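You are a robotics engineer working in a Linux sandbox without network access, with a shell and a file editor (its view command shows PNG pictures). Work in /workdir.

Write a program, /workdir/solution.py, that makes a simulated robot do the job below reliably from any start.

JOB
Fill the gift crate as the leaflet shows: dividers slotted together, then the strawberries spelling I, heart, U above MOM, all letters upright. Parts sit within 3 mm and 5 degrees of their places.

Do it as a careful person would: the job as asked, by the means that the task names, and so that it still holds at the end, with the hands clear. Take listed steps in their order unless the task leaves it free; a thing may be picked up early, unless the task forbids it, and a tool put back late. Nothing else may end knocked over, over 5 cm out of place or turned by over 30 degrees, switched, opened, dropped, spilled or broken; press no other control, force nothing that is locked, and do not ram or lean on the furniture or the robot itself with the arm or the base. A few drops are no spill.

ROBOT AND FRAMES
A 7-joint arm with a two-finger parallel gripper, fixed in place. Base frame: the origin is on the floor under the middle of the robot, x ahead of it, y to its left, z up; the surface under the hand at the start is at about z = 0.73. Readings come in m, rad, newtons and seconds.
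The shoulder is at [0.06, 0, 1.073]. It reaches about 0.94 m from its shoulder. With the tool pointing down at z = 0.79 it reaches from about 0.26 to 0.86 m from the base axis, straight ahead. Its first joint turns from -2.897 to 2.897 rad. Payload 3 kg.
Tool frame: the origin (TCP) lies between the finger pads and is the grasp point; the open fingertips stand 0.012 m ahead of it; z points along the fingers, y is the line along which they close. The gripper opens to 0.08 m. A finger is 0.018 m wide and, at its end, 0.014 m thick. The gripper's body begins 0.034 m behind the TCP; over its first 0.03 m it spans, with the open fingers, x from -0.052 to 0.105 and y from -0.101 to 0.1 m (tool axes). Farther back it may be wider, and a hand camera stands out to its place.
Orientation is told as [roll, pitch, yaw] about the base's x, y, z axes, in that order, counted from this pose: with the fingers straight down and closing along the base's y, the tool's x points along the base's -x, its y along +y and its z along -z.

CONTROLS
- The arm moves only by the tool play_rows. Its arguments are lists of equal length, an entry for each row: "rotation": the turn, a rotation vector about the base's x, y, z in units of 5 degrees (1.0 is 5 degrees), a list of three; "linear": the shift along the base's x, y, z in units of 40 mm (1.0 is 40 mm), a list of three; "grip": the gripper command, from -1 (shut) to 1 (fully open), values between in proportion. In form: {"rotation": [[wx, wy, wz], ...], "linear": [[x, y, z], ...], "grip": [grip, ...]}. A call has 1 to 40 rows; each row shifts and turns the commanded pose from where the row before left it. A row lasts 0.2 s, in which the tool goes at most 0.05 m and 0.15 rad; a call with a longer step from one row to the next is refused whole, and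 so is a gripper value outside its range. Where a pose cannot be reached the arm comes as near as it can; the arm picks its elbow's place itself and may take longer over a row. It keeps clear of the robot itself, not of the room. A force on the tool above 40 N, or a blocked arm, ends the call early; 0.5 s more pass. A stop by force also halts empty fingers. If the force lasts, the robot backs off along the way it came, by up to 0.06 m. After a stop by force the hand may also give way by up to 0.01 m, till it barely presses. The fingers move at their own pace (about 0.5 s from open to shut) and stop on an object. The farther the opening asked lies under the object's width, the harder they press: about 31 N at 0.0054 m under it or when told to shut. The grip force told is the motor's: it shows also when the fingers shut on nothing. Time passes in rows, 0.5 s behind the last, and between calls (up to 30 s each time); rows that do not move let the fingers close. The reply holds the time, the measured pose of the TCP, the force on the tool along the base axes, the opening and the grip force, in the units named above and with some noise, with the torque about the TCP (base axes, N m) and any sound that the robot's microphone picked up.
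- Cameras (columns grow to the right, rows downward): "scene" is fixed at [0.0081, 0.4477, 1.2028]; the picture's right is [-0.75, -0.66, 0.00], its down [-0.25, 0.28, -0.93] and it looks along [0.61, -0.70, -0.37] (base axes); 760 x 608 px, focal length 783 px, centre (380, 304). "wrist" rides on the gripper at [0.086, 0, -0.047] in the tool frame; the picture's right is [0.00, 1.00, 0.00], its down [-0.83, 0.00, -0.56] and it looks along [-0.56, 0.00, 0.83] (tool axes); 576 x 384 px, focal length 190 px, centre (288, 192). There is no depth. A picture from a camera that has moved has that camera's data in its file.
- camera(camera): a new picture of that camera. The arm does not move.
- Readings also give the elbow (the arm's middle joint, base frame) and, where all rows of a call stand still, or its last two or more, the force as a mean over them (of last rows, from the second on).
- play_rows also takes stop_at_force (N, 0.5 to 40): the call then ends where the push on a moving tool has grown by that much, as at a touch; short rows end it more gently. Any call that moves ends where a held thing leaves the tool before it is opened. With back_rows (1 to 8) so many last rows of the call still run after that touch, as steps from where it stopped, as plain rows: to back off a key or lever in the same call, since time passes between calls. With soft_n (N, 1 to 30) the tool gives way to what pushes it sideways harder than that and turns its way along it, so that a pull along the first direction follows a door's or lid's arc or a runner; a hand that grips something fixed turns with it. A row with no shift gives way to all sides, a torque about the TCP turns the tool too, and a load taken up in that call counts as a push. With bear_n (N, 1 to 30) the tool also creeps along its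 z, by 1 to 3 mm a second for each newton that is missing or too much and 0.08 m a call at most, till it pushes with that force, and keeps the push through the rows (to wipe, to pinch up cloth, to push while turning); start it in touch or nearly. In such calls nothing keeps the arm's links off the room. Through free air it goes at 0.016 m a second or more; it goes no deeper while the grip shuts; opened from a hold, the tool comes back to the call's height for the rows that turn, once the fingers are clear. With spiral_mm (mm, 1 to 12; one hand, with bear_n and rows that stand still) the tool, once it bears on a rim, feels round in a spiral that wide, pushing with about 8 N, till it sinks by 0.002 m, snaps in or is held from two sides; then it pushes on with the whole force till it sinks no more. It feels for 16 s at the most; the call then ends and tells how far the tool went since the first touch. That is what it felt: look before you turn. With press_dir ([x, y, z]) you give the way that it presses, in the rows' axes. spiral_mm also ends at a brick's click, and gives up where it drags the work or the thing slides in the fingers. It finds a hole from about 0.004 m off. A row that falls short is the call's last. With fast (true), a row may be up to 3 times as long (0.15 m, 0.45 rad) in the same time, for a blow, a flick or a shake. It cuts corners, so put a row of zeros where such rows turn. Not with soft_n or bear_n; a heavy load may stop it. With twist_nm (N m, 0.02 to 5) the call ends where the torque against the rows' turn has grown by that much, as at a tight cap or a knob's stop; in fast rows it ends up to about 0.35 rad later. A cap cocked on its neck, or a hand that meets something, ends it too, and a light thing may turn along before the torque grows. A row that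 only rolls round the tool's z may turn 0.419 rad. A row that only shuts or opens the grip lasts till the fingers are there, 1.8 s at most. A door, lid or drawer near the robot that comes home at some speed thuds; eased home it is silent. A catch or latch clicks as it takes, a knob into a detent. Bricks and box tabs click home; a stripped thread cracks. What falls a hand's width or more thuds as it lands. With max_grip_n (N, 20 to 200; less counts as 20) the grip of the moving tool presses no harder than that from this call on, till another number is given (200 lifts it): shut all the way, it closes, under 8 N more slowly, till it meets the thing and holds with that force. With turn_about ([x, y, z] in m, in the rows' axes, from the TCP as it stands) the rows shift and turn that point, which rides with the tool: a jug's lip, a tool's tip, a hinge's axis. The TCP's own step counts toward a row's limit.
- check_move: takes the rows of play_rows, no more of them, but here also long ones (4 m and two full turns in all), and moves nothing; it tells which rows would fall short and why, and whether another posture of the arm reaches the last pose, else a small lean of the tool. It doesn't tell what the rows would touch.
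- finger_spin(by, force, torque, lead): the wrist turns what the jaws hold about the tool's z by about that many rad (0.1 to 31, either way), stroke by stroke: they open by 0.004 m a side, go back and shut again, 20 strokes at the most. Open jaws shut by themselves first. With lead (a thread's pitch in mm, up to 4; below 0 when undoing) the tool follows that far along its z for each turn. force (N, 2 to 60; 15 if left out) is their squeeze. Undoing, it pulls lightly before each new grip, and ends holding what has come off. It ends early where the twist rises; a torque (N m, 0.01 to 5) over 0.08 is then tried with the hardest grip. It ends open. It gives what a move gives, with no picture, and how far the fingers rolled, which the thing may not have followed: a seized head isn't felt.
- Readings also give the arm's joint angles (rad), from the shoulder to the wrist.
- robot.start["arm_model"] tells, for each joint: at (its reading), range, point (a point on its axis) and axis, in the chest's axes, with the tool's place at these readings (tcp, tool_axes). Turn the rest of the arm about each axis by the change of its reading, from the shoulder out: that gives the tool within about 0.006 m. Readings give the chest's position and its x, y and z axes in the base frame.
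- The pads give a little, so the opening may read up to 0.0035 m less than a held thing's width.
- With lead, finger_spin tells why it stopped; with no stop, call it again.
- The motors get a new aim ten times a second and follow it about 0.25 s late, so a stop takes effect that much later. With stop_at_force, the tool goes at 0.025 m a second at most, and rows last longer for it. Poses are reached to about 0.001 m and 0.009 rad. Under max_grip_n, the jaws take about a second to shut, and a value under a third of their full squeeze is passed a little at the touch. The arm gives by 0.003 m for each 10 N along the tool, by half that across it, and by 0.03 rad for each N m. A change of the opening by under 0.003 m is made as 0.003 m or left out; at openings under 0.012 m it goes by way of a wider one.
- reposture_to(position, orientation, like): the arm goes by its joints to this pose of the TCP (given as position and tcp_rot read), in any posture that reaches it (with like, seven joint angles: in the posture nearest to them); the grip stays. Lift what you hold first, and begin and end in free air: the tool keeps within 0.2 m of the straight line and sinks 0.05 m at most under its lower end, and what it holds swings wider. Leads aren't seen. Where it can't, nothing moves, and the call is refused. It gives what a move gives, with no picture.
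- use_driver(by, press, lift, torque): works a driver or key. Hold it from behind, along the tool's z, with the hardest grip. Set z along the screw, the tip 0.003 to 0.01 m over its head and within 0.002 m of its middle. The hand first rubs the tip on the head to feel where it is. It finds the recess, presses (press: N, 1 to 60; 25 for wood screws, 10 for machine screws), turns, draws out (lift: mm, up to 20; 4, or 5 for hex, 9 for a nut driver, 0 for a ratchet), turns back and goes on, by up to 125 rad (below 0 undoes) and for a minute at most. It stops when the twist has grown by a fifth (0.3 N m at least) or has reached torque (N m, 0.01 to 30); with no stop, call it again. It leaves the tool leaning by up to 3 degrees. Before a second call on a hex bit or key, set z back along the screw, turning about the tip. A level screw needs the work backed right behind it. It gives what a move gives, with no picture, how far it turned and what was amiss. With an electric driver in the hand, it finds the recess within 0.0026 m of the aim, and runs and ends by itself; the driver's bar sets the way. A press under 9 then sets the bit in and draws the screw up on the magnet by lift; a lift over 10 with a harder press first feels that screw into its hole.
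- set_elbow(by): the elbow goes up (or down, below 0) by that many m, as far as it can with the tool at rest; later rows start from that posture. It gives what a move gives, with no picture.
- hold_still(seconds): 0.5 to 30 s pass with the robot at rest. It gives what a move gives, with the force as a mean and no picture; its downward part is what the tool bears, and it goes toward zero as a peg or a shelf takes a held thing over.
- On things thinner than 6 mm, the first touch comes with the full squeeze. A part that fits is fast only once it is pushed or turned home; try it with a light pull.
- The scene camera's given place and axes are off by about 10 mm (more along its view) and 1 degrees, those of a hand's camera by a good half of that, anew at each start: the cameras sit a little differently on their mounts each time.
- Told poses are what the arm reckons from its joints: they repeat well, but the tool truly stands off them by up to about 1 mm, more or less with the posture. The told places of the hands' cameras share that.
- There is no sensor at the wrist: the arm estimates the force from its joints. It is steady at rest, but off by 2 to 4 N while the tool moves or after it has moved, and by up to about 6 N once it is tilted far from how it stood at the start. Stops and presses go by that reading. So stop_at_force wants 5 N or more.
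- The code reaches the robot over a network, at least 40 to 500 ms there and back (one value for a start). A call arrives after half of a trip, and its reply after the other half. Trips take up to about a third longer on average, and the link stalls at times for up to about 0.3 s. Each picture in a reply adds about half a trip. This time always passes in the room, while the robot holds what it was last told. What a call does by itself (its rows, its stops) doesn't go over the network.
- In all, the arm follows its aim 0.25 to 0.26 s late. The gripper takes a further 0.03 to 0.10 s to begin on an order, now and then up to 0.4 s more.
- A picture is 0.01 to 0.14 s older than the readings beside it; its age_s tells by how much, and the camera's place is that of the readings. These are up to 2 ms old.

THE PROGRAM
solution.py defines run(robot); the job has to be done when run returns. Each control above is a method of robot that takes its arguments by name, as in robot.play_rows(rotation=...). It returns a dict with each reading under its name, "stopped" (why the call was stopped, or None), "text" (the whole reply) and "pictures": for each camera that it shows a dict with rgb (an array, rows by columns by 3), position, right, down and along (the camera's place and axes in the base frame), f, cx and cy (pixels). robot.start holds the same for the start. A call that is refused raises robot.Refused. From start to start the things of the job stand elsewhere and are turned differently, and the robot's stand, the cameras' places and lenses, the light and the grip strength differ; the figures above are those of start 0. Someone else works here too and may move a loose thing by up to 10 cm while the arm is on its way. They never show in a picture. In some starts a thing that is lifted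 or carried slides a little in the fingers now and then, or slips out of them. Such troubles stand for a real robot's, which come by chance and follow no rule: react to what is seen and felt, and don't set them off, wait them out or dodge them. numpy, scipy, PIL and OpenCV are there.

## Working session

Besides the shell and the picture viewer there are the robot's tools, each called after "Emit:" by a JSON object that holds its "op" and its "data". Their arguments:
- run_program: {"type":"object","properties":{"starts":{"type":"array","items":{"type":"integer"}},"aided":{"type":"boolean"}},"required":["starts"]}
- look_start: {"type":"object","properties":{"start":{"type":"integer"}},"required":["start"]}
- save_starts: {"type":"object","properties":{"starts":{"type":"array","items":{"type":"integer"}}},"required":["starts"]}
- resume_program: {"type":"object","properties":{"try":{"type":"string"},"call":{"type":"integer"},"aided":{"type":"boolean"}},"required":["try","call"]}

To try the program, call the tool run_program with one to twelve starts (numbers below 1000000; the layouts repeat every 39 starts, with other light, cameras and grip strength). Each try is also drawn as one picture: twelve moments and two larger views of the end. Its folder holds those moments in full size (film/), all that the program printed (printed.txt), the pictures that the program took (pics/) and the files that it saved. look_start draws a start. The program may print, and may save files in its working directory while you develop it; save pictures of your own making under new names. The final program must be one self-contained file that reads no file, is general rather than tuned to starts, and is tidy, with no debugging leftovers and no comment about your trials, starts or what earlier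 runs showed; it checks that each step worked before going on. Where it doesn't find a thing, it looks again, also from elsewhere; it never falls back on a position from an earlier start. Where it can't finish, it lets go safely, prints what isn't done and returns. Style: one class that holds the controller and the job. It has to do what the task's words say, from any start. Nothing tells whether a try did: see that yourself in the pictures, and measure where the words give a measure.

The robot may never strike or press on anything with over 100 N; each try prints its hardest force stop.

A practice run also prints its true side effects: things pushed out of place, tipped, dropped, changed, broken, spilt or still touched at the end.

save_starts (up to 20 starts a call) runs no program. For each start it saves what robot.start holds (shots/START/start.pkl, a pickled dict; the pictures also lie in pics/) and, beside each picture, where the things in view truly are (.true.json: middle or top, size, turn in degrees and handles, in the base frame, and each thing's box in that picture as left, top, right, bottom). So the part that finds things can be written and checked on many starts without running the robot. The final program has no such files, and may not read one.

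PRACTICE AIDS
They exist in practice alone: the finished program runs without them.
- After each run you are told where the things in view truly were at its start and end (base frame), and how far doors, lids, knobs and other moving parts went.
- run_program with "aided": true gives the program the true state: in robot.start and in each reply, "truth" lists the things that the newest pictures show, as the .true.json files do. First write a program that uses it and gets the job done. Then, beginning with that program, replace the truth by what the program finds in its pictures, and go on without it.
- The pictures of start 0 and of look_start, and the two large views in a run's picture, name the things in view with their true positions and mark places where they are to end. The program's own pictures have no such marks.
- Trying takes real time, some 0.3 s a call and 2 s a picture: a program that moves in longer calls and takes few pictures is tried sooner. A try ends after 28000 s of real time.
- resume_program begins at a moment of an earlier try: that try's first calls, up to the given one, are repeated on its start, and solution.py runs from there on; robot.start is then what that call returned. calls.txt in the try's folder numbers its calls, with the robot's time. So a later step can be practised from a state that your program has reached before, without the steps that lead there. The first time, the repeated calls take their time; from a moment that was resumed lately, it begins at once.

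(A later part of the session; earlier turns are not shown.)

```bash
cd /workdir && python pm.py 061_start213 34 16 && cp v/a.png v/b.png && python pm.py 061_start213 50 16 && cp v/a.png v/c.png; cat pm.py off.py; cat src/d_plan.py
```

```text
103 103
103 103
# pm.py RUN FROMPIC COUNT [half]: montage of a run's wrist pictures (ordinal), labelled with call number and time
import sys,glob,cv2,numpy as np,json
run=sys.argv[1]; a=int(sys.argv[2]); n=int(sys.argv[3])
F=sorted(glob.glob(f'runs/{run}/pics/*_wrist.png'))[1:]
C=[l.split() for l in open(f'runs/{run}/calls.txt') if 'camera' in l]
print(len(F),len(C))
ims=[]
for k in range(a,min(a+n,len(F))):
    im=cv2.imread(F[k])[0:330,118:458].copy(); cv2.putText(im,'%d c%s %ss'%(k,C[k][0],C[k][1]),(3,15),0,.5,(0,255,255),1); ims.append(im)
while len(ims)%4: ims.append(ims[0]*0)
cv2.imwrite('v/a.png',np.vstack([np.hstack(ims[k:k+4]) for k in range(0,len(ims),4)]))
# offline views of a final-build run
from dev import *
def pics(run):
    F=sorted(glob.glob(f'/workdir/runs/{run}/pics/*_wrist.png')); out=[]
    for f in F:
        out.append(f)
    return out
def rd(f):
    j=json.load(open(f[:-4]+'.json')); j=j.get('camera',j) if isinstance(j.get('camera'),dict) else j
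    return {**j,'rgb':cv2.imread(f)[...,::-1]}
class Off:
    def __init__(s,run,cal=range(2,8)):
        s.F=pics(run); s.mount=np.eye(4)
        r=np.array([[0,1,0],[-.83,0,-.56],[-.56,0,.83]]).T; 
        s.cam=frame(turn(y=np.pi)@Rotation.from_matrix(r).as_matrix(),turn(y=np.pi)@[.086,0,-.047])
        crate=find_crate(s.view(1),False).pose; V=[];M=[]
        for k in cal:
            v=s.view(k,margin=7); f=find_crate_near(v,crate,25*MM,False)
            if f and f.quality>.65: V.append(v); M+=f.matches; s.mount,crate,mis=solve_mount(V,M,crate)
        s.crate=crate; print('cal',len(V),mis,(to_twist(s.mount)/U).round(1))
    def view(s,k,w=.08,margin=1):
        v=make_view(rd(s.F[k+1]),s.mount); v.hand=v.told@inv(s.cam); v.screens=[(v.hand,finger_boxes(w,margin*MM))]; return v
def P(p): return '<%.1f %.1f %.1f y%.0f t%.0f>'%(*(p[:3,3]*1e3),yaw_of(p)/DEG,tilt_of(p)/DEG)


# ---------------------------------------------------------------- what the arm can do

PLACES = [SimpleNamespace(shape=shape, within=level(x * MM, y * MM, CRATE_FLOOR, yaw * DEG))
          for shape, x, y, yaw in (
              (LONG, 0, 0, 0), (SHORT, -28, 0, 90), (SHORT, 28, 0, 90),
              (BERRY_I, -56, 34, 0), (BERRY_HEART, 0, 34, 0), (BERRY_U, 56, 34, 0),
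              (BERRY_M, -56, -34, 0), (BERRY_O, 0, -34, 0), (BERRY_M, 56, -34, 0))]
EMPTY_PASS_Z = TABLE_Z + 76 * MM
LADEN_PASS_Z = TABLE_Z + 51 * MM
HOVER = 48 * MM
OPEN = 80 * MM
GRIP_LIMIT = 130
ROUNDS = 22
RELEASE_LEANS = np.array([turn(y=pitch * DEG) @ turn(x=roll * DEG)
                          for pitch in range(-35, 66, 5) for roll in range(-15, 16, 5)])

# How the fingers raise a divider that lies on the rim. Each step gives, in mm, the first pad's place from the
# divider's foot, the opening, and the height over the rim of the ledges behind the pads.
SCOOP = ((-6, 36, -3), (-2, 20, -3), (-2, 20, 9), (-2, 16, 12), (-2, 12, 15), (-2, 7, 16), (-2, 7, 28))


def wrist_turn(hand):
    """The hand's yaw as the last joint has to make it."""
    return wrap(yaw_of(hand) - azimuth(hand[:3, 3]) - 45 * DEG) + 45 * DEG


def wrist_strain(hand):
    return abs(wrist_turn(hand) - 45 * DEG)


def reachable(hand):
    """Whether the arm, with its elbow up, can hold the hand so, and without folding its wrist over."""
    axis = hand[:3, 2]
    flange = hand[:3, 3] + 0.207 * axis
    forearm = outward(flange)
    for _ in range(3):
        ahead = unit(forearm - axis * (forearm @ axis))
        wrist = flange - 0.088 * ahead
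        span = norm(wrist - SHOULDER)
        opening = np.arccos(min(1, (span ** 2 + FOREARM ** 2 - UPPER_ARM ** 2) / (2 * span * FOREARM)))
        dip = np.arcsin((SHOULDER - wrist)[2] / span) + opening + 12 * DEG
        forearm = np.cos(dip) * outward(wrist) - [0, 0, np.sin(dip)]
    unfolded = axis @ (np.sin(dip) * outward(wrist) + [0, 0, np.cos(dip)]) > 0.1 or tilt_of(hand) < 10 * DEG
    last_joint = wrap(np.arctan2(-ahead @ hand[:3, 1], ahead @ hand[:3, 0]) - 45 * DEG)
    return bool(0.27 < span < UPPER_ARM + FOREARM - 6 * MM and unfolded
                and max(abs(last_joint), wrist_strain(hand)) < 155 * DEG - tilt_of(hand) / 4)


def between(start, goal, step, swing):
    """Poses from start to goal, a row apart, that turn the way round which the wrist can go."""
    ends = []
    for hand in (start, goal):
        lean = to_twist(hand @ level(0, 0, 0, -yaw_of(hand)))[3:]
        ends.append(np.r_[hand[:3, 3], lean, azimuth(hand[:3, 3]) + wrist_turn(hand)])
    span = ends[1] - ends[0]
    count = int(max(norm(span[:3]) / step, (norm(span[3:6]) + abs(span[6])) / swing)) + 1
    return [frame(turn(*each[3:6]) @ turn(z=each[6]), each[:3]) for each in np.linspace(*ends, count + 1)[1:]]


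def outward(point):
    return np.array([np.cos(azimuth(point)), np.sin(azimuth(point)), 0])


def pulled_in(hand, by):
    return frame(None, -by * outward(hand[:3, 3])) @ hand


def within_reach(hand, nearest=0.31):
    distance = norm(hand[:2, 3] - SHOULDER[:2])
    return pulled_in(hand, distance - np.clip(distance, nearest, 0.785))


def backed(hand, by=HOVER):
    return hand @ level(0, 0, by)


def clearance(hand, opening, things, approach=0.0):
    """The least gap between the hand and any of the things, also over this much of its straight approach."""
    boxes = hand_boxes(opening) + [[0, 0, 0], [0, 0, approach]]
    return min([1] + [gap_to_boxes(apply(inv(hand) @ other.pose, other.shape.solid), boxes)
                      for other in things if apart(other.pose, hand) < 0.5])


def roomiest(hands, opening, things):
    return max(hands, key=lambda hand: reachable(hand) - 0.01 * wrist_strain(hand)
               + 100 * min(clearance(hand, opening, things), 5 * MM))


def way_out(view, part, others, tried):
    """The level shift that takes a part onto bare table and away from the known things, unlike those tried.
    A divider that doesn't lie flat is only drawn lengthwise."""
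    outline, green = apply(part.pose, part.shape.solid), greenness(view).astype(np.float32)
    edges = [apply(other.pose, other.shape.solid if other.shape is LEAFLET else other.shape.points) for other in others]
    edges = cKDTree(np.vstack(edges)[:, :2])

    def room(shift):
        swept = np.vstack([outline + share * shift for share in (0.3, 0.7, 1.1, 1.5)])
        bare = sample(green, project(view, apply(inv(view.pose), swept * [1, 1, 0] + [0, 0, TABLE_Z]))).mean()
        return (bare + np.minimum(edges.query(swept[:, :2])[0] / (25 * MM), 1).mean() - 2 * shift @ outward(outline[0])
                - 0.5 * sum(norm(shift - each) < 20 * MM for each in tried))

    if is_divider(part.shape) and np.ptp(outline[:, 2]) > 7 * MM:
        return max((side * 35 * MM * unit(part.pose[:3, 0] * [1, 1, 0]) for side in (1, -1)), key=room)
    return max(oval((35 * MM, 35 * MM), 0, 16), key=room)


def clearest_shift(view, crate, shifts):
    """Of these level shifts of the crate, the shortest that keeps it on bare table, with some room around it."""
    own = cv2.dilate(covered(view, crate, [CRATE.points]).astype(np.float32), np.ones((7, 7)))
    free, outline = np.maximum(greenness(view), own), apply(crate, CRATE.points * [1.2, 1.2, 0])

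    def cost(shift):
        ground = np.vstack([outline + share * shift for share in (0.7, 1)])
        return norm(shift) - 2 * sample(free, project(view, apply(inv(view.pose), ground))).mean()
    return min(shifts, key=cost)


def wall_grips(crate):
    """Poses of the hand astride the crate's walls, between the slots, on the side that faces the robot."""
    x, y = (CRATE_HALF + CRATE_INNER) / 2
    spots = [(a * x, b * y / 2, np.pi / 2) for a, b in product((1, -1), repeat=2)]
    spots += [(a * 2 * SLOT_X, b * y, 0) for a, b in product((1, 0, -1), (1, -1))]
    hands = [crate @ level(u, v, CRATE_HEIGHT, yaw + flip) for u, v, yaw in spots for flip in (0, np.pi)]
    return [hand for hand in hands if (hand - crate)[:3, 3] @ outward(crate[:3, 3]) < -30 * MM]


def headroom(hand, opening, things):
    """How far the hand may sink before it is too near the table, the crate's floor or the rack's."""
    corners = apply(hand, corners_of(hand_boxes(opening)))
    floor = np.full(corners.shape[:2], TABLE_Z)
    for other in things:
        if other.shape is CRATE or other.shape is RACK:
            size = other.shape.plate[1]
            floor[(np.abs(apply(inv(other.pose), corners)[..., :2]) < size[:2] + 2 * MM).all(2)] = TABLE_Z + size[2]
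    floor[:-3] += 1.5 * MM
    floor[-3:] += 4 * MM
    return (corners[..., 2] - floor).min()


def hold(cost, hand, opening, kind, spare=0.0, shut=0.0):
    """A way to grip a part. Spare is how much higher than the hand's given pose it still works; shut is the
    opening that the fingers close to."""
    return SimpleNamespace(cost=cost + wrist_strain(hand) / 2, hand=hand, opening=opening, kind=kind,
                           spare=spare, shut=shut)


def grips_across(part):
    """Grips of a berry's egg from above its letter: deep or shallow, upright or leaning."""
    base = part.pose if tilt_of(part.pose) > 8 * DEG else level(*part.pose[:3, 3], yaw_of(part.pose))
    for pitch, roll, yaw in product(range(-30, 31, 5), range(-20, 21, 5), (90, -90)):
        centred = base @ frame(turn(y=roll * DEG) @ turn(x=pitch * DEG) @ turn(z=yaw * DEG),
                               (0, BERRY_WIDEST, BERRY_AXIS))
        deepest = 4.5 - 0.11 * abs(pitch) - 0.17 * abs(roll)
        lean = np.hypot(pitch, 1.3 * roll) + 25 * (abs(roll) > 5 or abs(pitch) > 20) + 2 * (yaw < 0)
        for cost, depth, opening in ((0, deepest, 50), (4, deepest, 43), (12, min(deepest, -1), 43), (20, -5.5, 43)):
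            yield hold(lean + cost, backed(centred, FINGERTIP - depth * MM), opening * MM, "across")


def tilt_left(up):
    """The tilts that a held berry has at each of the RELEASE_LEANS, given its up in the hand's frame."""
    return np.arccos(np.clip(RELEASE_LEANS[:, 2] @ up, -1, 1))


def pinches(part):
    """Grips of a fallen berry wherever two sides of it face each other, best where the hand can then right it.
    The fingers close only a little past its width, so that they sweep nothing along if it gets away."""
    middle = middle_of(part)
    cloud = (apply(part.pose, part.shape.hull) - middle) / MM
    aside, tip = np.array(list(product((-7, 0, 7), (-12, -8, -4, 0, 3, 6, 9, 12)))).T[..., None]
    for pitch, roll, yaw in product(range(-30, 61, 10), (-15, 0, 15), range(0, 360, 10)):
        rotation = turn(z=yaw * DEG) @ turn(y=pitch * DEG) @ turn(x=roll * DEG)
        local = cloud @ rotation
        x, y, z = local.T
        path = (np.abs(x - aside) < 8) & (z > tip + 1)
        touches = []
        for side in (-1, 1):
            reach = np.where(path, side * y, -99)
            share = np.exp((reach - reach.max(1, keepdims=True)) / 0.7)
            touches.append(share @ local / share.sum(1, keepdims=True))
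        span, centre = touches[1] - touches[0], (touches[1] + touches[0]) / 2
        skew = np.hypot(span[:, 0], span[:, 2]) / np.maximum(span[:, 1], 1)
        slope = 1 - span[:, 1] / np.ptp(y)
        left = tilt_left(part.pose[:3, 2] @ rotation).min() / DEG
        costs = (15 + 0.1 * np.hypot(pitch, 2 * roll) + np.clip(0.7 * (left - 15), 0, 35) + 150 * (slope + skew ** 2)
                 + 1.5 * np.clip(tip[:, 0] + 5 - centre[:, 2], 0, 5) + 0.5 * np.abs(aside[:, 0] - centre[:, 0]))
        for k in np.flatnonzero((slope < 0.25) & (skew < 0.45) & (centre[:, 2] < tip[:, 0] + 14)):
            hand = frame(rotation, middle) @ level(aside[k, 0] * MM, centre[k, 1] * MM, FINGERTIP + tip[k, 0] * MM)
            yield hold(costs[k], hand, (span[k, 1] + 12) * MM, "pinch", shut=(span[k, 1] - 13) * MM)


def cup_pinches(part):
    """Grips of a berry on its side by the cup's thickness, where the rim stands out over the egg. They can't
    right it, but they get it out of a cell."""
    middle = middle_of(part)
    egg, cup = ((apply(part.pose, points) - middle) / MM for points in (
        part.shape.hull[part.shape.hull[:, 2] > CUP_HEIGHT + MM], oval(CUP_RIM, CUP_HEIGHT / 2, 60)))
    for pitch, roll, yaw in product(range(-20, 21, 10), range(-30, 31, 10), range(0, 360, 10)):
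        rotation = turn(z=yaw * DEG) @ turn(y=pitch * DEG) @ turn(x=roll * DEG)
        askew = np.arccos(min(1, abs(rotation[:, 1] @ part.pose[:3, 2]))) / DEG
        for aside in range(-21, 22, 3) if askew < 20 else ():
            under, held = (points[np.abs(points[:, 0] - aside) < half]
                           for points, half in ((egg @ rotation, 9), (cup @ rotation, 7)))
            _, centre, top = held[held[:, 2].argmax()]
            tip = max(under[:, 2].max() - 1, top - 9)
            if top - tip > 4:
                hand = frame(rotation, middle) @ level(aside * MM, centre * MM, FINGERTIP + tip * MM)
                cost = 35 + 0.1 * np.hypot(pitch, roll) + 0.3 * askew + 3 * (9 - top + tip) + 0.2 * abs(aside)
                yield hold(cost, hand, 32 * MM, "pinch", 1.5 * MM, shut=3 * MM)


def spots_along(shape):
    """Where along a divider it may be gripped, each with its cost: best where the fingers fit into the crate."""
    best, end = 17 if shape is SHORT else -3, shape.length / MM / 2 - 3
    for along in [best, *np.linspace(-end, end, 17)]:
        yield 0.15 * abs(along - best) + 25 * (not fingers_fit(shape, along * MM)), along * MM


def fingers_fit(shape, along):
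    return abs(along) < 65 * MM if shape is LONG else 14 * MM < abs(along) < 52 * MM


def divider_grips(part):
    """Grips by the faces of a divider that stands or leans, by the edges of one that lies, and the scoop."""
    length_way, up = part.pose[:3, 0], part.pose[:3, 2]
    for flip in (1, -1):
        across = unit(np.cross((0, 0, 1), flip * length_way))
        line = frame(np.c_[flip * length_way, across, np.cross(flip * length_way, across)], middle_of(part))
        slope, roll = np.arcsin(line[2, 0]), np.arctan2(-up @ across, up @ line[:3, 2])
        standing = abs(np.cos(roll)) > 0.64
        lean = wrap(2 * roll + (0 if standing else np.pi)) / 2
        pitches = {0, round(slope / DEG / 3) * 3}
        for (cost, along), share, pitch in product(spots_along(part.shape), (0, 0.5, 1), pitches):
            rolled = np.clip(share * lean, -22 * DEG, 22 * DEG)
            rotation = turn(y=pitch * DEG) @ turn(x=rolled)
            cost += 0.5 * abs(lean - rolled) / DEG + 0.1 * abs(rolled) / DEG + 0.3 * abs(pitch)
            if standing:
                hand = line @ frame(rotation, (along, *turn(x=lean)[1:, 2] * 6 * MM))
                yield hold(cost, backed(hand, 6 * MM), 22 * MM, "faces")
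                yield hold(cost + 8, backed(hand, 9 * MM), 14 * MM, "faces")
            else:
                hand = line @ frame(rotation, (along, 0, 0))
                yield hold(cost + 30, backed(hand, FINGERTIP - 6 * MM), 36 * MM, "edges", 6.5 * MM)
                yield hold(cost + 36, backed(hand, FINGERTIP - 6 * MM), 30 * MM, "edges", 6.5 * MM)
                yield hold(cost + 42, backed(hand, FINGERTIP - 1.5 * MM), 30 * MM, "edges", 2 * MM)
        on_rim = abs(line[2, 3] - TABLE_Z - CRATE_HEIGHT - 2 * MM) < 3 * MM
        if on_rim and not standing and abs(slope) < 3 * DEG and abs(lean) < 10 * DEG:
            for cost, along in spots_along(part.shape):
                under = level(*line[:2, 3], TABLE_Z + CRATE_HEIGHT, np.arctan2(line[1, 0], line[0, 0]))
                scoop = hold(cost, under @ level(along, 0, -9 * MM), SCOOP[0][1] * MM, "scoop")
                scoop.side = np.sign(up @ across)
                yield scoop


def grips(part, in_crate):
    if is_divider(part.shape):
        return list(divider_grips(part))
    tilt = tilt_of(part.pose)
    kinds = ((grips_across, tilt < 40 * DEG), (pinches, tilt > 8 * DEG), (cup_pinches, in_crate))
    return [way for ways, apt in kinds if apt for way in ways(part)]


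def misplacement(part, target):
    """How far a part's middle lies from where the target has it, and by how much it is turned. The ends of a
    divider are hidden in their slots, where it can't lie much off lengthwise."""
    shift, flips = apply(inv(target), middle_of(part)) - part.shape.middle, (0,)
    if is_divider(part.shape):
        shift[0], flips = max(0, abs(shift[0]) - 12 * MM), (0, np.pi)
    return norm(shift), min(swing_between(target @ level(0, 0, 0, flip), part.pose) for flip in flips)


def divider_feet(part, target):
    """Where the two ends of a divider's foot are in its target's frame."""
    return apply(inv(target) @ part.pose, [(side * part.shape.length / 2, 0, 0) for side in (-1, 1)])


def is_nearly_home(part, target):
    """Whether a berry stands in its cell about the right way round, or a divider in its slots."""
    if not is_divider(part.shape):
        return (tilt_of(part.pose) < 8 * DEG and apart(part.pose, target) < 16 * MM
                and swing_between(part.pose, target) < 40 * DEG)
    feet = divider_feet(part, target)
    return (tilt_of(part.pose) < 12 * DEG and abs(feet[:, 0].mean()) < 12 * MM
            and (np.abs(feet[:, 1]) < 3.5 * MM).all() and (feet[:, 2] < DIVIDER_HEIGHT - 5 * MM).all())


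def is_over(pose, crate):
    return (np.abs(apply(inv(crate), pose[:3, 3])[:2]) < CRATE_HALF).all()
```

View /workdir/v/b.png

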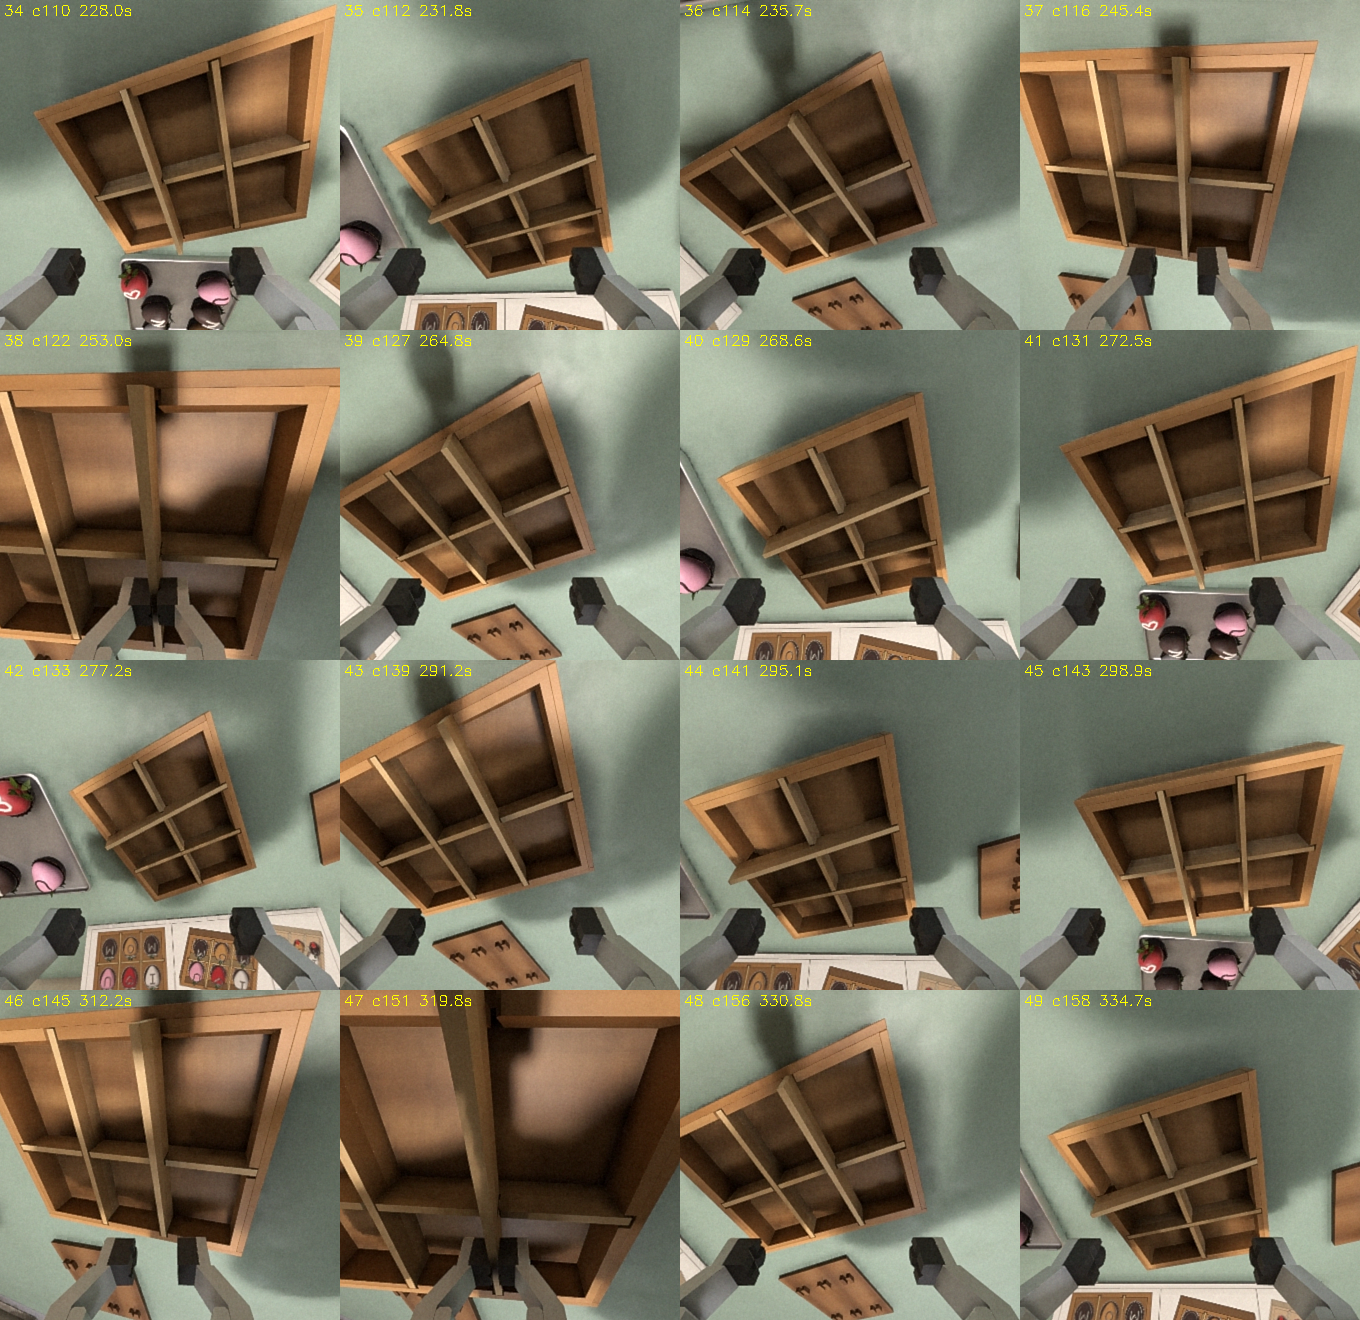

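View /workdir/v/c.png

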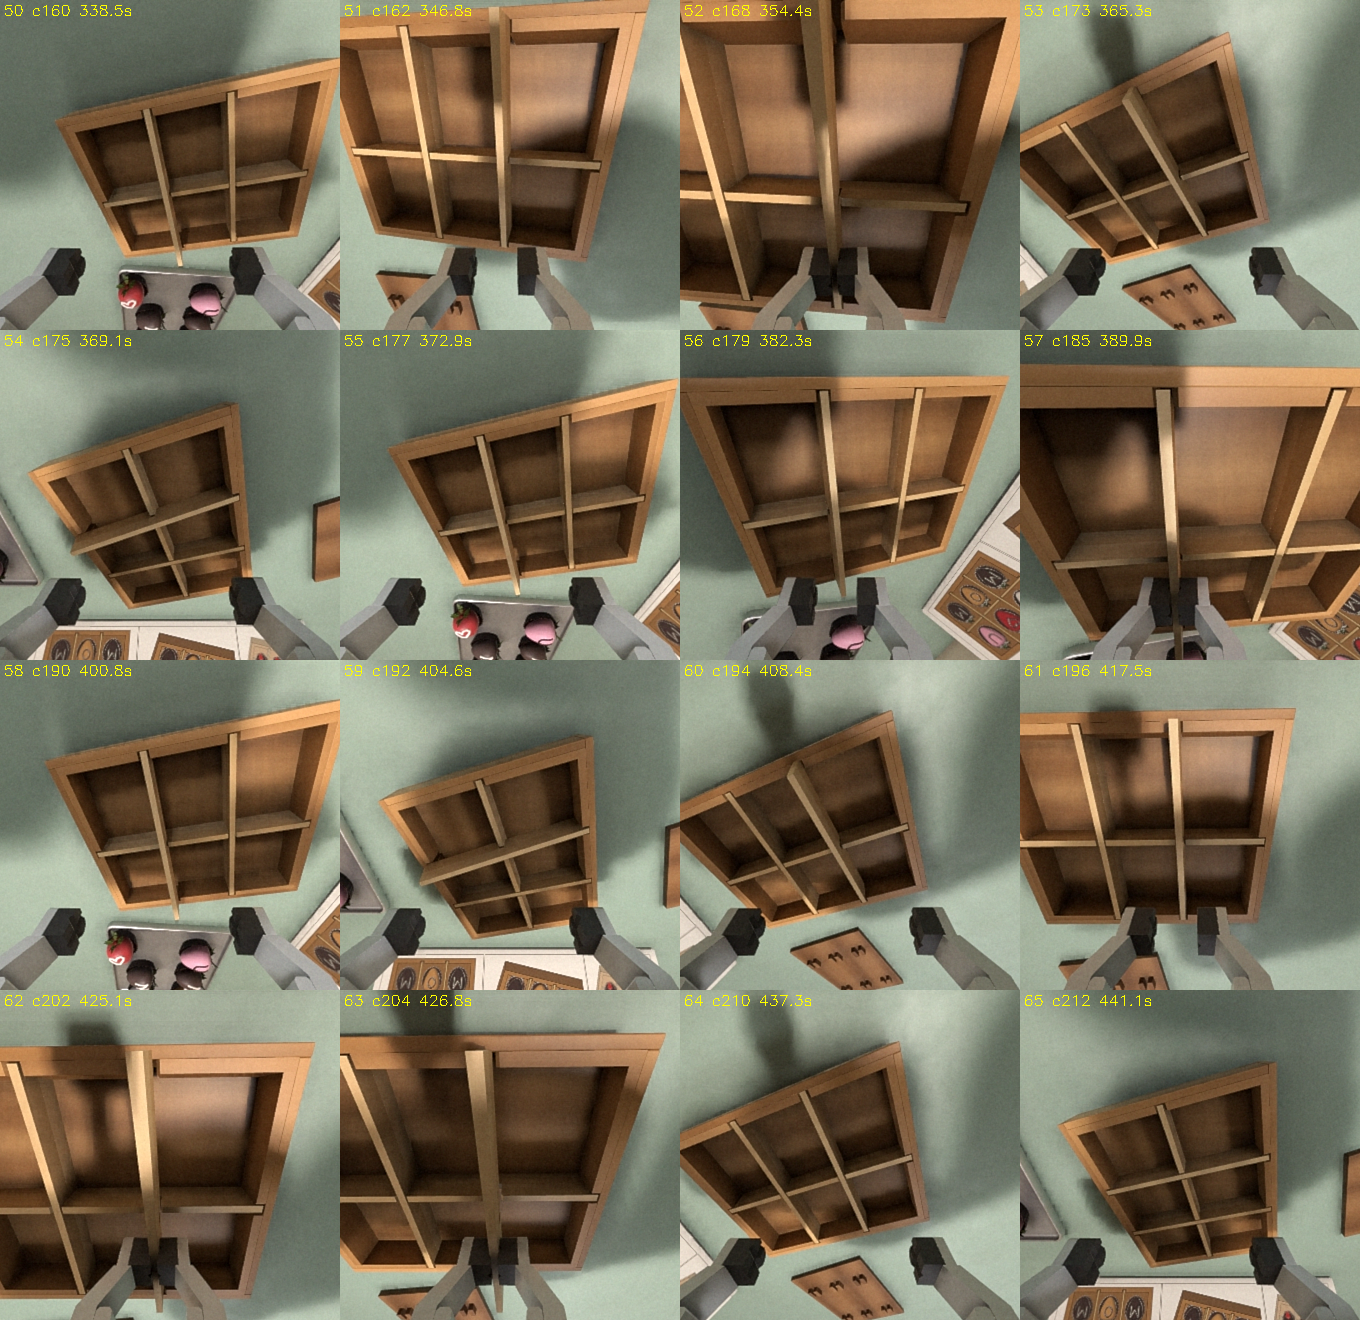

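```bash
cd /workdir && cat src/c_wide.py && sed -n 1,207p src/b_shapes.py
```

```text
# ---------------------------------------------------------------- parts that lie anyhow

def poses_from(rotations, middles, shape):
    poses = np.tile(np.eye(4), (len(middles), 1, 1))
    poses[:, :3, :3] = rotations.as_matrix()
    poses[:, :3, 3] = middles - poses[:, :3, :3] @ shape.middle
    return poses


def middle_of(part):
    return apply(part.pose, part.shape.middle)


def pixels_of(view, poses, points):
    """Pixels of the points for each of many poses, and the eye's place in each pose's frame."""
    cameras = (inv(view.pose) @ poses).astype(np.float32)
    local = points.astype(np.float32) @ cameras[:, :3, :3].transpose(0, 2, 1) + cameras[:, None, :3, 3]
    return project(view, local), -np.einsum("nij,ni->nj", cameras[:, :3, :3], cameras[:, :3, 3])


def swarm(merit, shape, poses, spread):
    """The best pose that random steps from these lead to. The steps (mm, degrees) shrink from round
    to round, while the poorer poses are given up."""
    chance, spread = np.random.default_rng(len(poses)), np.array(spread) * [MM, MM, MM, DEG, DEG, DEG]
    merits = np.concatenate([merit(poses[k:k + 3000]) for k in range(0, len(poses), 3000)])
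    for stage, count in enumerate((200, 150, 100, 60, 40, 25, 15, 10, 8)):
        best = np.argsort(-merits)[:count]
        brood = min(2400 // len(best), 100)
        steps = chance.normal(size=(len(best), brood, 6)) * chance.random((len(best), brood, 1))
        steps *= spread * 0.85 ** stage
        steps[:, 0] = 0
        steps = steps.reshape(-1, 6)
        tried = np.repeat(poses[best], brood, 0) @ poses_from(Rotation.from_rotvec(steps[:, 3:]),
                                                              shape.middle + steps[:, :3], shape)
        merits = merit(tried).reshape(-1, brood)
        poses, merits = tried.reshape(-1, brood, 4, 4)[np.arange(len(best)), merits.argmax(1)], merits.max(1)
    return poses[np.argsort(-merits)]


def colour_odds(view, colour, spread):
    """From 1 where a pixel is far likelier on a thing of this colour than elsewhere in the picture, to -1."""
    colours, step = np.dstack([view.chroma, view.light]), np.array([0.04, 0.04, 0.15])
    cells = np.ravel_multi_index(np.clip(colours / step + 24, 0, 47).astype(int).transpose(2, 0, 1), (48,) * 3)
    usual = gaussian_filter(np.bincount(cells.ravel(), minlength=48 ** 3).reshape((48,) * 3) / cells.size, 0.8)
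    usual = usual.ravel()[cells] / step.prod() + 0.05
    own = np.exp(-(((colours - colour) / spread) ** 2).sum(2) / 2) / (np.prod(spread) * (2 * np.pi) ** 1.5)
    return ((own - usual) / (own + usual)).astype(np.float32)


def covered(view, pose, hulls):
    """The pixels that these convex clouds of points cover."""
    mask = np.zeros(view.light.shape, np.uint8)
    for points in hulls:
        local = apply(inv(view.pose) @ pose, points)
        if (local[:, 2] > 0.01).all():
            cv2.fillConvexPoly(mask, cv2.convexHull(np.round(project(view, local)).astype(np.int32)), 1)
    return mask > 0


def berry_merit(views, shape, known):
    """Rates poses by how well the berry's coat, cup, leaves and letter cover pixels that look so."""
    looks = []
    for view in views:
        coat = colour_odds(view, shape.colour - [0, 0, 0.2], np.r_[0.045 + 0.09 * np.abs(shape.colour[:2]), 0.45])
        cup, gap = colour_odds(view, CUP_COLOUR, (0.08, 0.06, 0.4)), colour_odds(view, GAP_COLOUR, (0.12, 0.09, 0.4))
        leaf = cv2.dilate(colour_odds(view, LEAF_COLOUR, (0.1, 0.2, 0.4)), np.ones((3, 3)))
        stroke = cv2.morphologyEx(shape.letter_sign * view.light, cv2.MORPH_TOPHAT, np.ones((9, 9)))
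        stroke = cv2.dilate(np.clip(stroke / 0.3 - 1, 0, 1), np.ones((3, 3)))
        maps = np.array([np.maximum(coat, stroke - 0.6), cup, gap, leaf + 0.6, stroke - 0.4])
        for other in known:
            if other.shape.body is not None:
                maps[:, covered(view, other.pose, [other.shape.solid])] = -0.4
        maps[:, covered(view, view.hand, corners_of(view.screens[0][1]))] = 0
        looks.append([cv2.GaussianBlur(each, (0, 0), 1.0) for each in maps])
    letter, normals = shape.points[::3], shape.normals[::3]

    def merit(poses):
        total = 0
        for view, maps in zip(views, looks):
            pixels, eyes = pixels_of(view, poses, np.vstack([shape.skin, letter]))
            towards = unit(eyes - shape.middle)
            shown = np.hstack([shape.shown[NEAREST_DIRECTION.query(towards)[1]],
                               0.35 / len(letter) * np.maximum(towards @ normals.T, 0)])
            kinds = np.r_[shape.kinds, [LETTER] * len(letter)]
            for kind, each in enumerate(maps):
                total += (sample(each, pixels[:, kinds == kind]) * shown[:, kinds == kind]).sum(1)
        return total / len(views)
    return merit


def known_edges(view, known):
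    """The pixels that lie on the straight edges of known things, or on the leaflet."""
    mask = np.zeros(view.light.shape, np.uint8)
    for other in known:
        if other.shape is LEAFLET:
            mask |= covered(view, other.pose, corners_of(other.shape.boxes))
        elif other.shape.body is None:
            _, pixels, normals, _ = visible_edges(view, other.shape, other.pose)
            ends = pixels[:, None] + np.array([[-4], [4]]) * (normals[:, None, ::-1] * [1, -1])
            cv2.polylines(mask, np.round(ends).astype(np.int32), False, 1, 2)
    return mask


def face_points(shape):
    x = shape.length / 2 - 5 * MM
    return np.array([(u, 0, v * DIVIDER_HEIGHT) for u in np.linspace(-x, x, 10) for v in (0.27, 0.73)])


def divider_merit(views, shape, known):
    """Rates poses by how well the slat's edges lie on edges that no known thing explains, and its faces on
    even, pale wood."""
    points, directions, faces, face = shape.points[::3], shape.directions[::3], shape.faces[::3], face_points(shape)
    maps = []
    for view in views:
        tensor = slope_images(view, 1.3)[1]
        pale = colour_odds(view, SLAT_COLOUR, (0.045, 0.06, 0.45)) - 0.5 * norm(tensor, axis=2)
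        for other in known:
            if is_divider(other.shape) or other.shape is LEAFLET:
                pale[covered(view, other.pose, corners_of(other.shape.boxes))] = -0.3
        maps.append((tensor * (1 - 0.8 * known_edges(view, known)[..., None].astype(np.float32)), pale))

    def merit(poses):
        total = 0
        for view, (tensor, pale) in zip(views, maps):
            pixels, eyes = pixels_of(view, poses, np.vstack([points, points + MM * directions, face]))
            pixels, ahead, inside = np.split(pixels, [len(points), 2 * len(points)], axis=1)
            facing = sum((eyes[:, None, k] - points[:, k]) * faces[:, k] > 0 for k in range(3)) > 0
            tx, ty = unit(ahead - pixels).transpose(2, 0, 1)
            along = (sample(tensor, pixels) * np.dstack([ty * ty - tx * tx, -2 * tx * ty])).sum(2)
            total += 0.7 * (along * facing).sum(1) / np.maximum(facing.sum(1), 1) + 0.3 * sample(pale, inside).mean(1)
        return total / len(views)
    return merit


def sunk_into(other, points):
    """How deep each cloud of points reaches into the other thing, beyond a millimetre."""
    local = apply(inv(other.pose), points).astype(np.float32)
    depth = 0
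    for low, high in other.shape.boxes:
        inside = np.minimum(local - low, high - local)
        depth = np.maximum(depth, np.minimum(np.minimum(inside[..., 0], inside[..., 1]), inside[..., 2]).max(-1) - MM)
    return depth


def pose_rating(views, shape, known):
    """Rates poses by the pictures, less what speaks against them: floating high, or lying within a solid."""
    merit = (divider_merit if is_divider(shape) else berry_merit)(views, shape, known)
    solids = [other for other in known if other.shape.body is None and other.shape is not LEAFLET]

    def rating(poses):
        points = shape.solid[::5] @ poses[:, :3, :3].transpose(0, 2, 1) + poses[:, None, :3, 3]
        lowest = points[..., 2].min(1) - TABLE_Z
        sunk = sum(sunk_into(other, points) for other in solids)
        return merit(poses) - 20 * np.abs(lowest - np.clip(lowest, -MM, 45 * MM)) - 40 * sunk
    return rating


def scattered(shape, near, radius):
    """Many poses, any way up, within the radius of a point."""
    chance, count = np.random.default_rng(0), 30000 if is_divider(shape) else 8000
    angle, distance = chance.uniform(0, 2 * np.pi, count), radius * np.sqrt(chance.random(count))
    middles = np.c_[near[0] + distance * np.cos(angle), near[1] + distance * np.sin(angle),
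                    TABLE_Z + chance.uniform(2, 50, count) * MM]
    if is_divider(shape):
        angles = chance.uniform(-1, 1, (count, 3)) * [np.pi, 15 * DEG, np.pi]
        return poses_from(Rotation.from_euler("xyz", angles), middles, shape)
    return poses_from(Rotation.random(count, chance), middles, shape)


def notch_contrast(views, shape, pose):
    """How much the places of a divider's notches differ from the wood beside them."""
    sides = np.unique(shape.notches * [1, 0, 1], axis=0)
    notches = np.c_[np.round(sides[:, 0] / SLOT_X) * SLOT_X, sides[:, 1:]]
    total = 0
    for view in views:
        camera = inv(view.pose) @ pose
        face_on = unit(inv(camera)[:3, 3] - notches)[:, 1]
        inside, beside = (sample(np.dstack([view.light, 2 * view.chroma]), project(view, apply(camera, points)))
                          for points in (notches, notches + 3.5 * (sides - notches)))
        total += np.mean(np.minimum(norm(inside - beside, axis=1), 0.5) * face_on ** 2 * in_sight(view, pose, notches))
    return total


def slid_lengthwise(views, shape, pose):
    """A divider's long edges don't tell where along them it lies; its ends and notches do."""
    across = np.abs(shape.directions[:, 0]) < 0.5
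    ends = SimpleNamespace(**{**vars(shape), "points": shape.points[across], "directions": shape.directions[across]})

    def merit(shift):
        matches = [match_edges(view, ends, pose @ level(shift, 0, 0), 2) for view in views]
        good = np.concatenate([each.weights * np.exp(-(each.offsets / 0.8) ** 2) for each in matches])
        return good.sum() / max(len(good), 20) - 0.06 * bool(shift)
    return pose @ level(max(np.arange(-8, 9) * MM, key=merit), 0, 0)


def divider_judge(views, shape, known):
    """Fits a divider, and judges it by those of its edges that are its own and by whether its faces are wood."""
    masks, face = [known_edges(view, known) for view in views], face_points(shape)

    def judged(pose):
        found = fit(views, shape, pose, (4, 4, 4, 12, 12, 12), (5, 4, 3, 2, 2))
        own = np.concatenate([mask[tuple(np.clip(match.pixels.round(), 0, view.size - 1).astype(int).T[::-1])] == 0
                              for view, mask, match in zip(views, masks, found.matches)])
        wood = np.concatenate([sample(woodness(view), project(view, apply(inv(view.pose) @ found.pose, face)))
                               [in_sight(view, found.pose, face)] for view in views])
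        edges = found.good[own].sum() / max(own.sum(), 0.65 * len(own), 90)
        found.quality = edges * min(1, wood.sum() / max(len(wood), 10) / 0.7)
        found.sure = found.quality > 0.62
        return found
    return judged


def berry_judge(views, shape, rating):
    """Fits a berry, and judges it by its edges, and by its colours or its letter."""
    def judged(pose):
        found = fit(views, shape, pose, (4, 4, 4, 12, 12, 12), (5, 4, 3, 2, 2))
        edges, colours = found.quality, rating(found.pose[None])[0]
        found.quality = 0.65 * edges + 0.35 * colours
        letter = np.median([likeness(view, shape, found.pose) for view in views])
        found.sure = (edges > 0.3 and colours > max(0.2, 0.7 - edges)) or edges * letter > SURE
        return found
    return judged


def find_anyhow(views, guess, known, radius):
    """The likeliest pose of a part within the radius of the guessed one, whichever way up it lies. What turns
    up in a wide search, or at the fringe of one, is searched for again around its own place."""
    shape, divider = guess.shape, is_divider(guess.shape)
    rating = pose_rating(views, shape, known)
    views = [screened(view, known) for view in views]
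    judged = divider_judge(views, shape, known) if divider else berry_judge(views, shape, rating)
    found, spread = judged(guess.pose), (25, 8, 8, 40, 8, 8) if divider else (8, 8, 8, 35, 35, 35)
    near = middle_of(guess)
    for _ in range(3):
        if found.quality > 0.72:
            break
        rough = swarm(rating, shape, scattered(shape, near, radius), spread)
        found = best_of([found] + [judged(pose) for pose in rough])
        if found.quality < 0.15 or (radius < 50 * MM and norm((middle_of(found) - near)[:2]) < 15 * MM):
            break
        near, radius = middle_of(found), 25 * MM
    if divider:
        flipped = found.pose @ frame(turn(x=np.pi), 2 * shape.middle)
        as_found, over = (notch_contrast(views, shape, pose) + 0.03 * pose[2, 2] for pose in (found.pose, flipped))
        if over > as_found:
            found = judged(flipped)
        found.pose = slid_lengthwise(views, shape, found.pose)
    return found


# ---------------------------------------------------------------- shapes of the things

def along_lines(lines, step):
    """Points and their directions along straight lines given by their two ends."""
    points, directions = [], []
    for start, end, *own_step in lines:
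        start, span = np.array(start, float), np.subtract(end, start)
        count = max(1, round(norm(span) / (own_step[0] if own_step else step)))
        points.append(start + np.outer((np.arange(count) + 0.5) / count, span))
        directions.append(np.tile(unit(span), (count, 1)))
    return np.vstack(points), np.vstack(directions)


def crate_shape():
    (x, y), (xi, yi), top, floor = CRATE_HALF, CRATE_INNER, CRATE_HEIGHT, CRATE_FLOOR
    mouth, slot = 6 * MM, 2.2 * MM
    lines = []
    for a, b in product((1, -1), repeat=2):
        for z in (0, top):
            lines += [((0, a * y, z), (b * x, a * y, z)), ((a * x, 0, z), (a * x, b * y, z))]
        lines += [((0, a * yi, floor), (b * xi, a * yi, floor), 10 * MM),
                  ((a * xi, 0, floor), (a * xi, b * yi, floor), 10 * MM),
                  ((a * xi, b * mouth, top), (a * xi, b * yi, top)),
                  ((0, a * yi, top), (b * (SLOT_X - mouth), a * yi, top)),
                  ((b * (SLOT_X + mouth), a * yi, top), (b * xi, a * yi, top)),
                  ((a * x, b * y, 0), (a * x, b * y, top))]
        sides = [(a * xi, b * slot), (b * (SLOT_X - slot), a * yi), (b * (SLOT_X + slot), a * yi)]
        lines += [((u, v, floor + 3 * MM), (u, v, top - 5 * MM)) for u, v in sides]
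    points, directions = along_lines(lines, 5 * MM)
    walls = [box(-x, x, a * yi, a * y, 0, top) for a in (1, -1)]
    walls += [box(a * xi, a * x, -y, y, 0, top) for a in (1, -1)]
    return SimpleNamespace(name="crate", points=points, directions=directions, body=None,
                           solid=points[points[:, 2] > floor], plate=box(-x, x, -y, y, 0, floor),
                           boxes=np.array(walls + [box(-x, x, -y, y, 0, floor)]))


def rack_shape():
    x, y = 95 * MM, 60 * MM
    lines = [line for a in (1, -1) for z in (0, RACK_TOP)
             for line in (((-x, a * y, z), (x, a * y, z)), ((a * x, -y, z), (a * x, y, z)))]
    points, directions = along_lines(lines, 5 * MM)
    cleats = [(side * u * MM, k * RACK_PITCH + v * MM, RACK_TOP + 8 * MM)
              for side, u, k, v in product((1, -1), (47, 55, 63), (-1, 0, 1), (-9, -3, 3, 9))]
    plate = box(-x, x, -y, y, 0, RACK_TOP)
    return SimpleNamespace(name="rack", points=points, directions=directions, body=None,
                           solid=np.vstack([cleats, points]), plate=plate, boxes=np.array([plate]))


def leaflet_shape():
    """A board that leans back from its front edge, where its origin lies."""
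    x, depth, top = 0.21, 0.15, 0.265
    steps = [box(-x, x, (k + 0.5) / 12 * depth, depth, 0, (k + 0.45) / 12 * top) for k in range(12)]
    board = [(u, v * depth, v * top) for u in np.linspace(-x, x, 29) for v in np.linspace(0, 1, 21)]
    return SimpleNamespace(name="leaflet", body=None, solid=np.array(board), boxes=np.array(steps))


def divider_shape(name, length, notches, notched_edge):
    """A slat along x whose notches reach from one edge (0 below, 1 above) to its middle."""
    x, y, top = length / 2, 2 * MM, DIVIDER_HEIGHT
    cuts = [-x] + [notch + side * 5 * MM for notch in notches for side in (-1, 1)] + [x]
    rim, back = (0, top) if notched_edge == 0 else (top, 0)
    lines, sides = [], []
    for a in (1, -1):
        lines += [((u, a * y, rim), (v, a * y, rim)) for u, v in zip(cuts[::2], cuts[1::2])]
        lines += [((-x, a * y, back), (x, a * y, back))]
        lines += [((a * x, -0.6 * y, z), (a * x, 0.6 * y, z), 0.6 * MM) for z in (0, top)]
        lines += [((a * x, b * y, 0), (a * x, b * y, top), 3 * MM) for b in (1, -1)]
        sides += [((notch + b * 2.2 * MM, a * y, 0.85 * rim + 0.15 * back),
                   (notch + b * 2.2 * MM, a * y, 0.55 * rim + 0.45 * back), 2.4 * MM)
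                  for notch in notches for b in (1, -1)]
    points, directions = along_lines(lines + sides, 5 * MM)
    middle = np.array([0, 0, top / 2])
    faces = np.sign(points - middle) * (np.abs(points - middle) > np.array([x, y, top / 2]) - 1e-6)
    return SimpleNamespace(
        name=name, points=points, directions=directions, faces=faces, notches=along_lines(sides, MM)[0],
        body=None, solid=points, length=length, middle=middle, boxes=np.array([box(-x, x, -y, y, 0, top)]))


def evenly_around(count):
    """Directions spread evenly over the sphere."""
    z, angle = np.linspace(-1, 1, count), np.arange(count) * np.pi * (3 - np.sqrt(5))
    return np.c_[np.sqrt(1 - z ** 2) * np.cos(angle), np.sqrt(1 - z ** 2) * np.sin(angle), z]


def egg_radius(y):
    return np.interp(y, EGG_Y, EGG_RADII)


def cup_radii(z):
    return CUP_FOOT + np.multiply.outer(z / CUP_HEIGHT, CUP_RIM - CUP_FOOT)


def oval(radii, z, count):
    angle = np.arange(count) * 2 * np.pi / count
    return np.c_[radii[0] * np.cos(angle), radii[1] * np.sin(angle), np.full(count, z)]


def behind_berry(points, towards):
    """Which of a berry's own points its egg or its cup hides in these directions."""
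    x, y, z = (points[:, None] + np.arange(1, 46, 2)[:, None] * MM * towards[..., None, :]).transpose(2, 0, 1)
    wall = np.hypot(*(np.stack([x, y], -1) / cup_radii(np.clip(z, 0, CUP_HEIGHT))).transpose(2, 0, 1))
    in_cup = (z > 0.3 * MM) & (z < CUP_HEIGHT - 0.3 * MM) & (wall < 0.97)
    return (in_cup | (np.hypot(x, z - BERRY_AXIS) < egg_radius(y) - 0.6 * MM)).any(1)


def berry_form():
    """What all berries share: an egg that lies along y in an oval cup, with leaves at +y. Its skin is
    a sample of the surface, with the area that each point shows towards each of the DIRECTIONS."""
    spokes = oval((1, 1), 0, 40)[:, [0, 2, 1]]
    egg = EGG_RADII[:, None, None] * spokes + np.c_[0 * EGG_Y, EGG_Y, 0 * EGG_Y + BERRY_AXIS][:, None]
    egg_normals = unit(spokes - np.gradient(EGG_RADII, EGG_Y)[:, None, None] * np.array([0, 1, 0]))
    egg, egg_normals = egg.reshape(-1, 3), egg_normals.reshape(-1, 3)
    ball = evenly_around(170)
    on_egg = (unit(egg - [0, 0, BERRY_AXIS]) @ ball.T).argmax(0)
    on_egg = on_egg[egg[on_egg, 2] > CUP_HEIGHT]
    wall = np.vstack([oval(cup_radii(z), z, 22) for z in np.array([2, 6, 10]) * MM])
    foot = np.vstack([oval(CUP_FOOT * size, 0, count) for size, count in ((0.2, 3), (0.55, 9), (0.88, 16))])
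    gap = np.vstack([oval(CUP_RIM * size, CUP_HEIGHT, 26) for size in (0.76, 0.93)])
    gap = gap[np.hypot(gap[:, 0], CUP_HEIGHT - BERRY_AXIS) > egg_radius(gap[:, 1])]
    leaves = np.vstack([spokes[::5] * r * MM + [0, (21.5 + 0.4 * r) * MM, BERRY_AXIS] for r in (5, 11)])
    parts = [(COAT, egg[on_egg], egg_normals[on_egg], 25), (CUP, wall, unit(wall * [1, 0.7, 0] - [0, 0, 9 * MM]), 25),
             (CUP, foot, [0, 0, -1], 32), (GAP, gap, [0, 0, 1], 18), (LEAF, leaves, [0, 0, 0], 10)]
    skin = np.vstack([points for _, points, _, _ in parts])
    kinds = np.concatenate([[kind] * len(points) for kind, points, _, _ in parts])
    facing = np.vstack([np.broadcast_to(normals, points.shape) * area for _, points, normals, area in parts])
    shown = np.where(kinds == LEAF, 10, np.maximum(DIRECTIONS @ facing.T, 0))
    shown *= np.array([~behind_berry(skin, direction) for direction in DIRECTIONS])
    solid = np.vstack([skin[kinds != GAP], oval(CUP_RIM, CUP_HEIGHT, 30)])
    hull = np.vstack([egg[1::2], leaves] + [oval(cup_radii(z), z, 40) for z in np.linspace(0, CUP_HEIGHT, 4)])
    return SimpleNamespace(body=egg, body_normals=egg_normals, skin=skin, kinds=kinds, solid=solid, hull=hull,
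                           shown=(shown / shown.sum(1).mean()).astype(np.float32), middle=np.array([0, 0, 17 * MM]),
                           boxes=np.array([box(-18, 18, -6, 21, 0, 32), box(-11, 11, -24, 27, 0, 38)]) * MM)


def berry_shape(name, letter_sign, colour, strokes):
    """A berry with a raised letter that is lighter (+1) or darker (-1) than its coat. Strokes are
    given in mm as seen from above."""
    def on_coat(flat):
        r = egg_radius(flat[:, 1]) + 0.6 * MM
        return np.c_[flat, BERRY_AXIS + np.sqrt(r ** 2 - flat[:, 0] ** 2)]

    lines = [(a, b) for stroke in strokes for a, b in zip(stroke, stroke[1:])]
    flat, flat_directions = along_lines(np.array(lines) * MM, 1.2 * MM)
    points, body, normals = on_coat(flat), BERRY.body, BERRY.body_normals
    to_letter = norm(body[:, None] - points, axis=2)
    bare = (to_letter.min(1) > 3 * MM) & (body[:, 2] > 17 * MM) & (np.abs(body[:, 1] + 2 * MM) < 19 * MM)
    return SimpleNamespace(
        **vars(BERRY), name=name, points=points, normals=normals[to_letter.argmin(0)],
        directions=unit(on_coat(flat + 1e-4 * flat_directions) - points), letter_sign=letter_sign,
        colour=np.array(colour), coat=body[bare][::3], coat_normals=normals[bare][::3])


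def finger_boxes(opening, margin=0.0):
    """The fingers in the hand's frame: the pads, and the wider parts behind them."""
    gap = opening / 2
    boxes = [box(-x, x, side * (gap + y0), side * (gap + y1), z0, z1) for side in (1, -1)
             for x, y0, y1, z0, z1 in np.array([(9, 0, 14, -12, 10), (11, 4, 22, 6, 22),
                                                (12, 2, 30, 20, 50)]) * MM]
    return np.array(boxes) + np.array([[-margin], [margin]])


def hand_boxes(opening):
    body, camera = box(-40, 52, -101, 101, 34, 120), box(-108, -40, -25, 25, 30, 90)
    wrist = box(-70, 70, -70, 70, 120, 300)
    return np.vstack([finger_boxes(opening), np.array([body, camera, wrist]) * MM])


def thing(shape, pose, sure=True):
    return SimpleNamespace(shape=shape, pose=pose, sure=sure)


def is_divider(shape):
    return shape is LONG or shape is SHORT


def mirrored(half):
    return [half, [(-x, y) for x, y in half]]


DIRECTIONS = evenly_around(1200)
NEAREST_DIRECTION = cKDTree(DIRECTIONS)
BERRY_SWEEP = np.linspace(0, np.pi, 33)
EGG_Y = -23.5 * MM + 43.5 * MM * (1 - np.cos(BERRY_SWEEP)) / 2
EGG_RADII = CubicSpline(np.linspace(0, np.pi, 9), [0, 4.7, 9.1, 13.0, 16.1, 17.3, 16.1, 10.9, 0],
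                        bc_type="natural")(BERRY_SWEEP) * MM
CUP_FOOT, CUP_RIM, CUP_HEIGHT = np.array([16, 20]) * MM, np.array([20.5, 25]) * MM, 11 * MM
COAT, CUP, GAP, LEAF, LETTER = range(5)
CUP_COLOUR, GAP_COLOUR = np.array([0.35, -0.06, -1.25]), np.array([0.25, 0.05, -1.95])
LEAF_COLOUR, SLAT_COLOUR = np.array([0.05, -0.35, -1.1]), np.array([0.26, -0.17, -0.25])
BERRY = berry_form()
CRATE = crate_shape()
RACK = rack_shape()
LEAFLET = leaflet_shape()
LONG = divider_shape("long divider", 172 * MM, (-SLOT_X, SLOT_X), 1)
SHORT = divider_shape("short divider", 140 * MM, (0,), 0)
BERRY_I = berry_shape("berry I", -1, (0.135, 0.11, 0.15), [
    [(0, -5), (0, 13.2)], [(-5.4, -5), (5.4, -5)], [(-5.4, 13.2), (5.4, 13.2)]])
BERRY_HEART = berry_shape("berry heart", 1, (0.95, 0.13, -0.6), mirrored(
    [(0, 8.3), (0.9, 10.6), (3.6, 12.8), (7.6, 12.0), (9.6, 8.2), (7.8, 3.4), (1.0, -3.2), (0, -5)]))
BERRY_U = berry_shape("berry U", -1, (0.40, 0.24, -0.05), mirrored(
    [(7.3, 13.2), (7.3, 1.0), (6.3, -2.0), (3.7, -4.2), (0, -5)]))
BERRY_M = berry_shape("berry M", 1, (0.27, 0.04, -0.9), mirrored([(8.2, -6), (8.2, 13.3), (0, 0.3)]))
BERRY_O = berry_shape("berry O", -1, (0.34, -0.21, -0.35), mirrored(
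    [(7.3 * np.sin(a), 4.1 + 9.1 * np.cos(a)) for a in np.linspace(0, np.pi, 9)]))
BERRIES = (BERRY_I, BERRY_HEART, BERRY_U, BERRY_M, BERRY_O)
```

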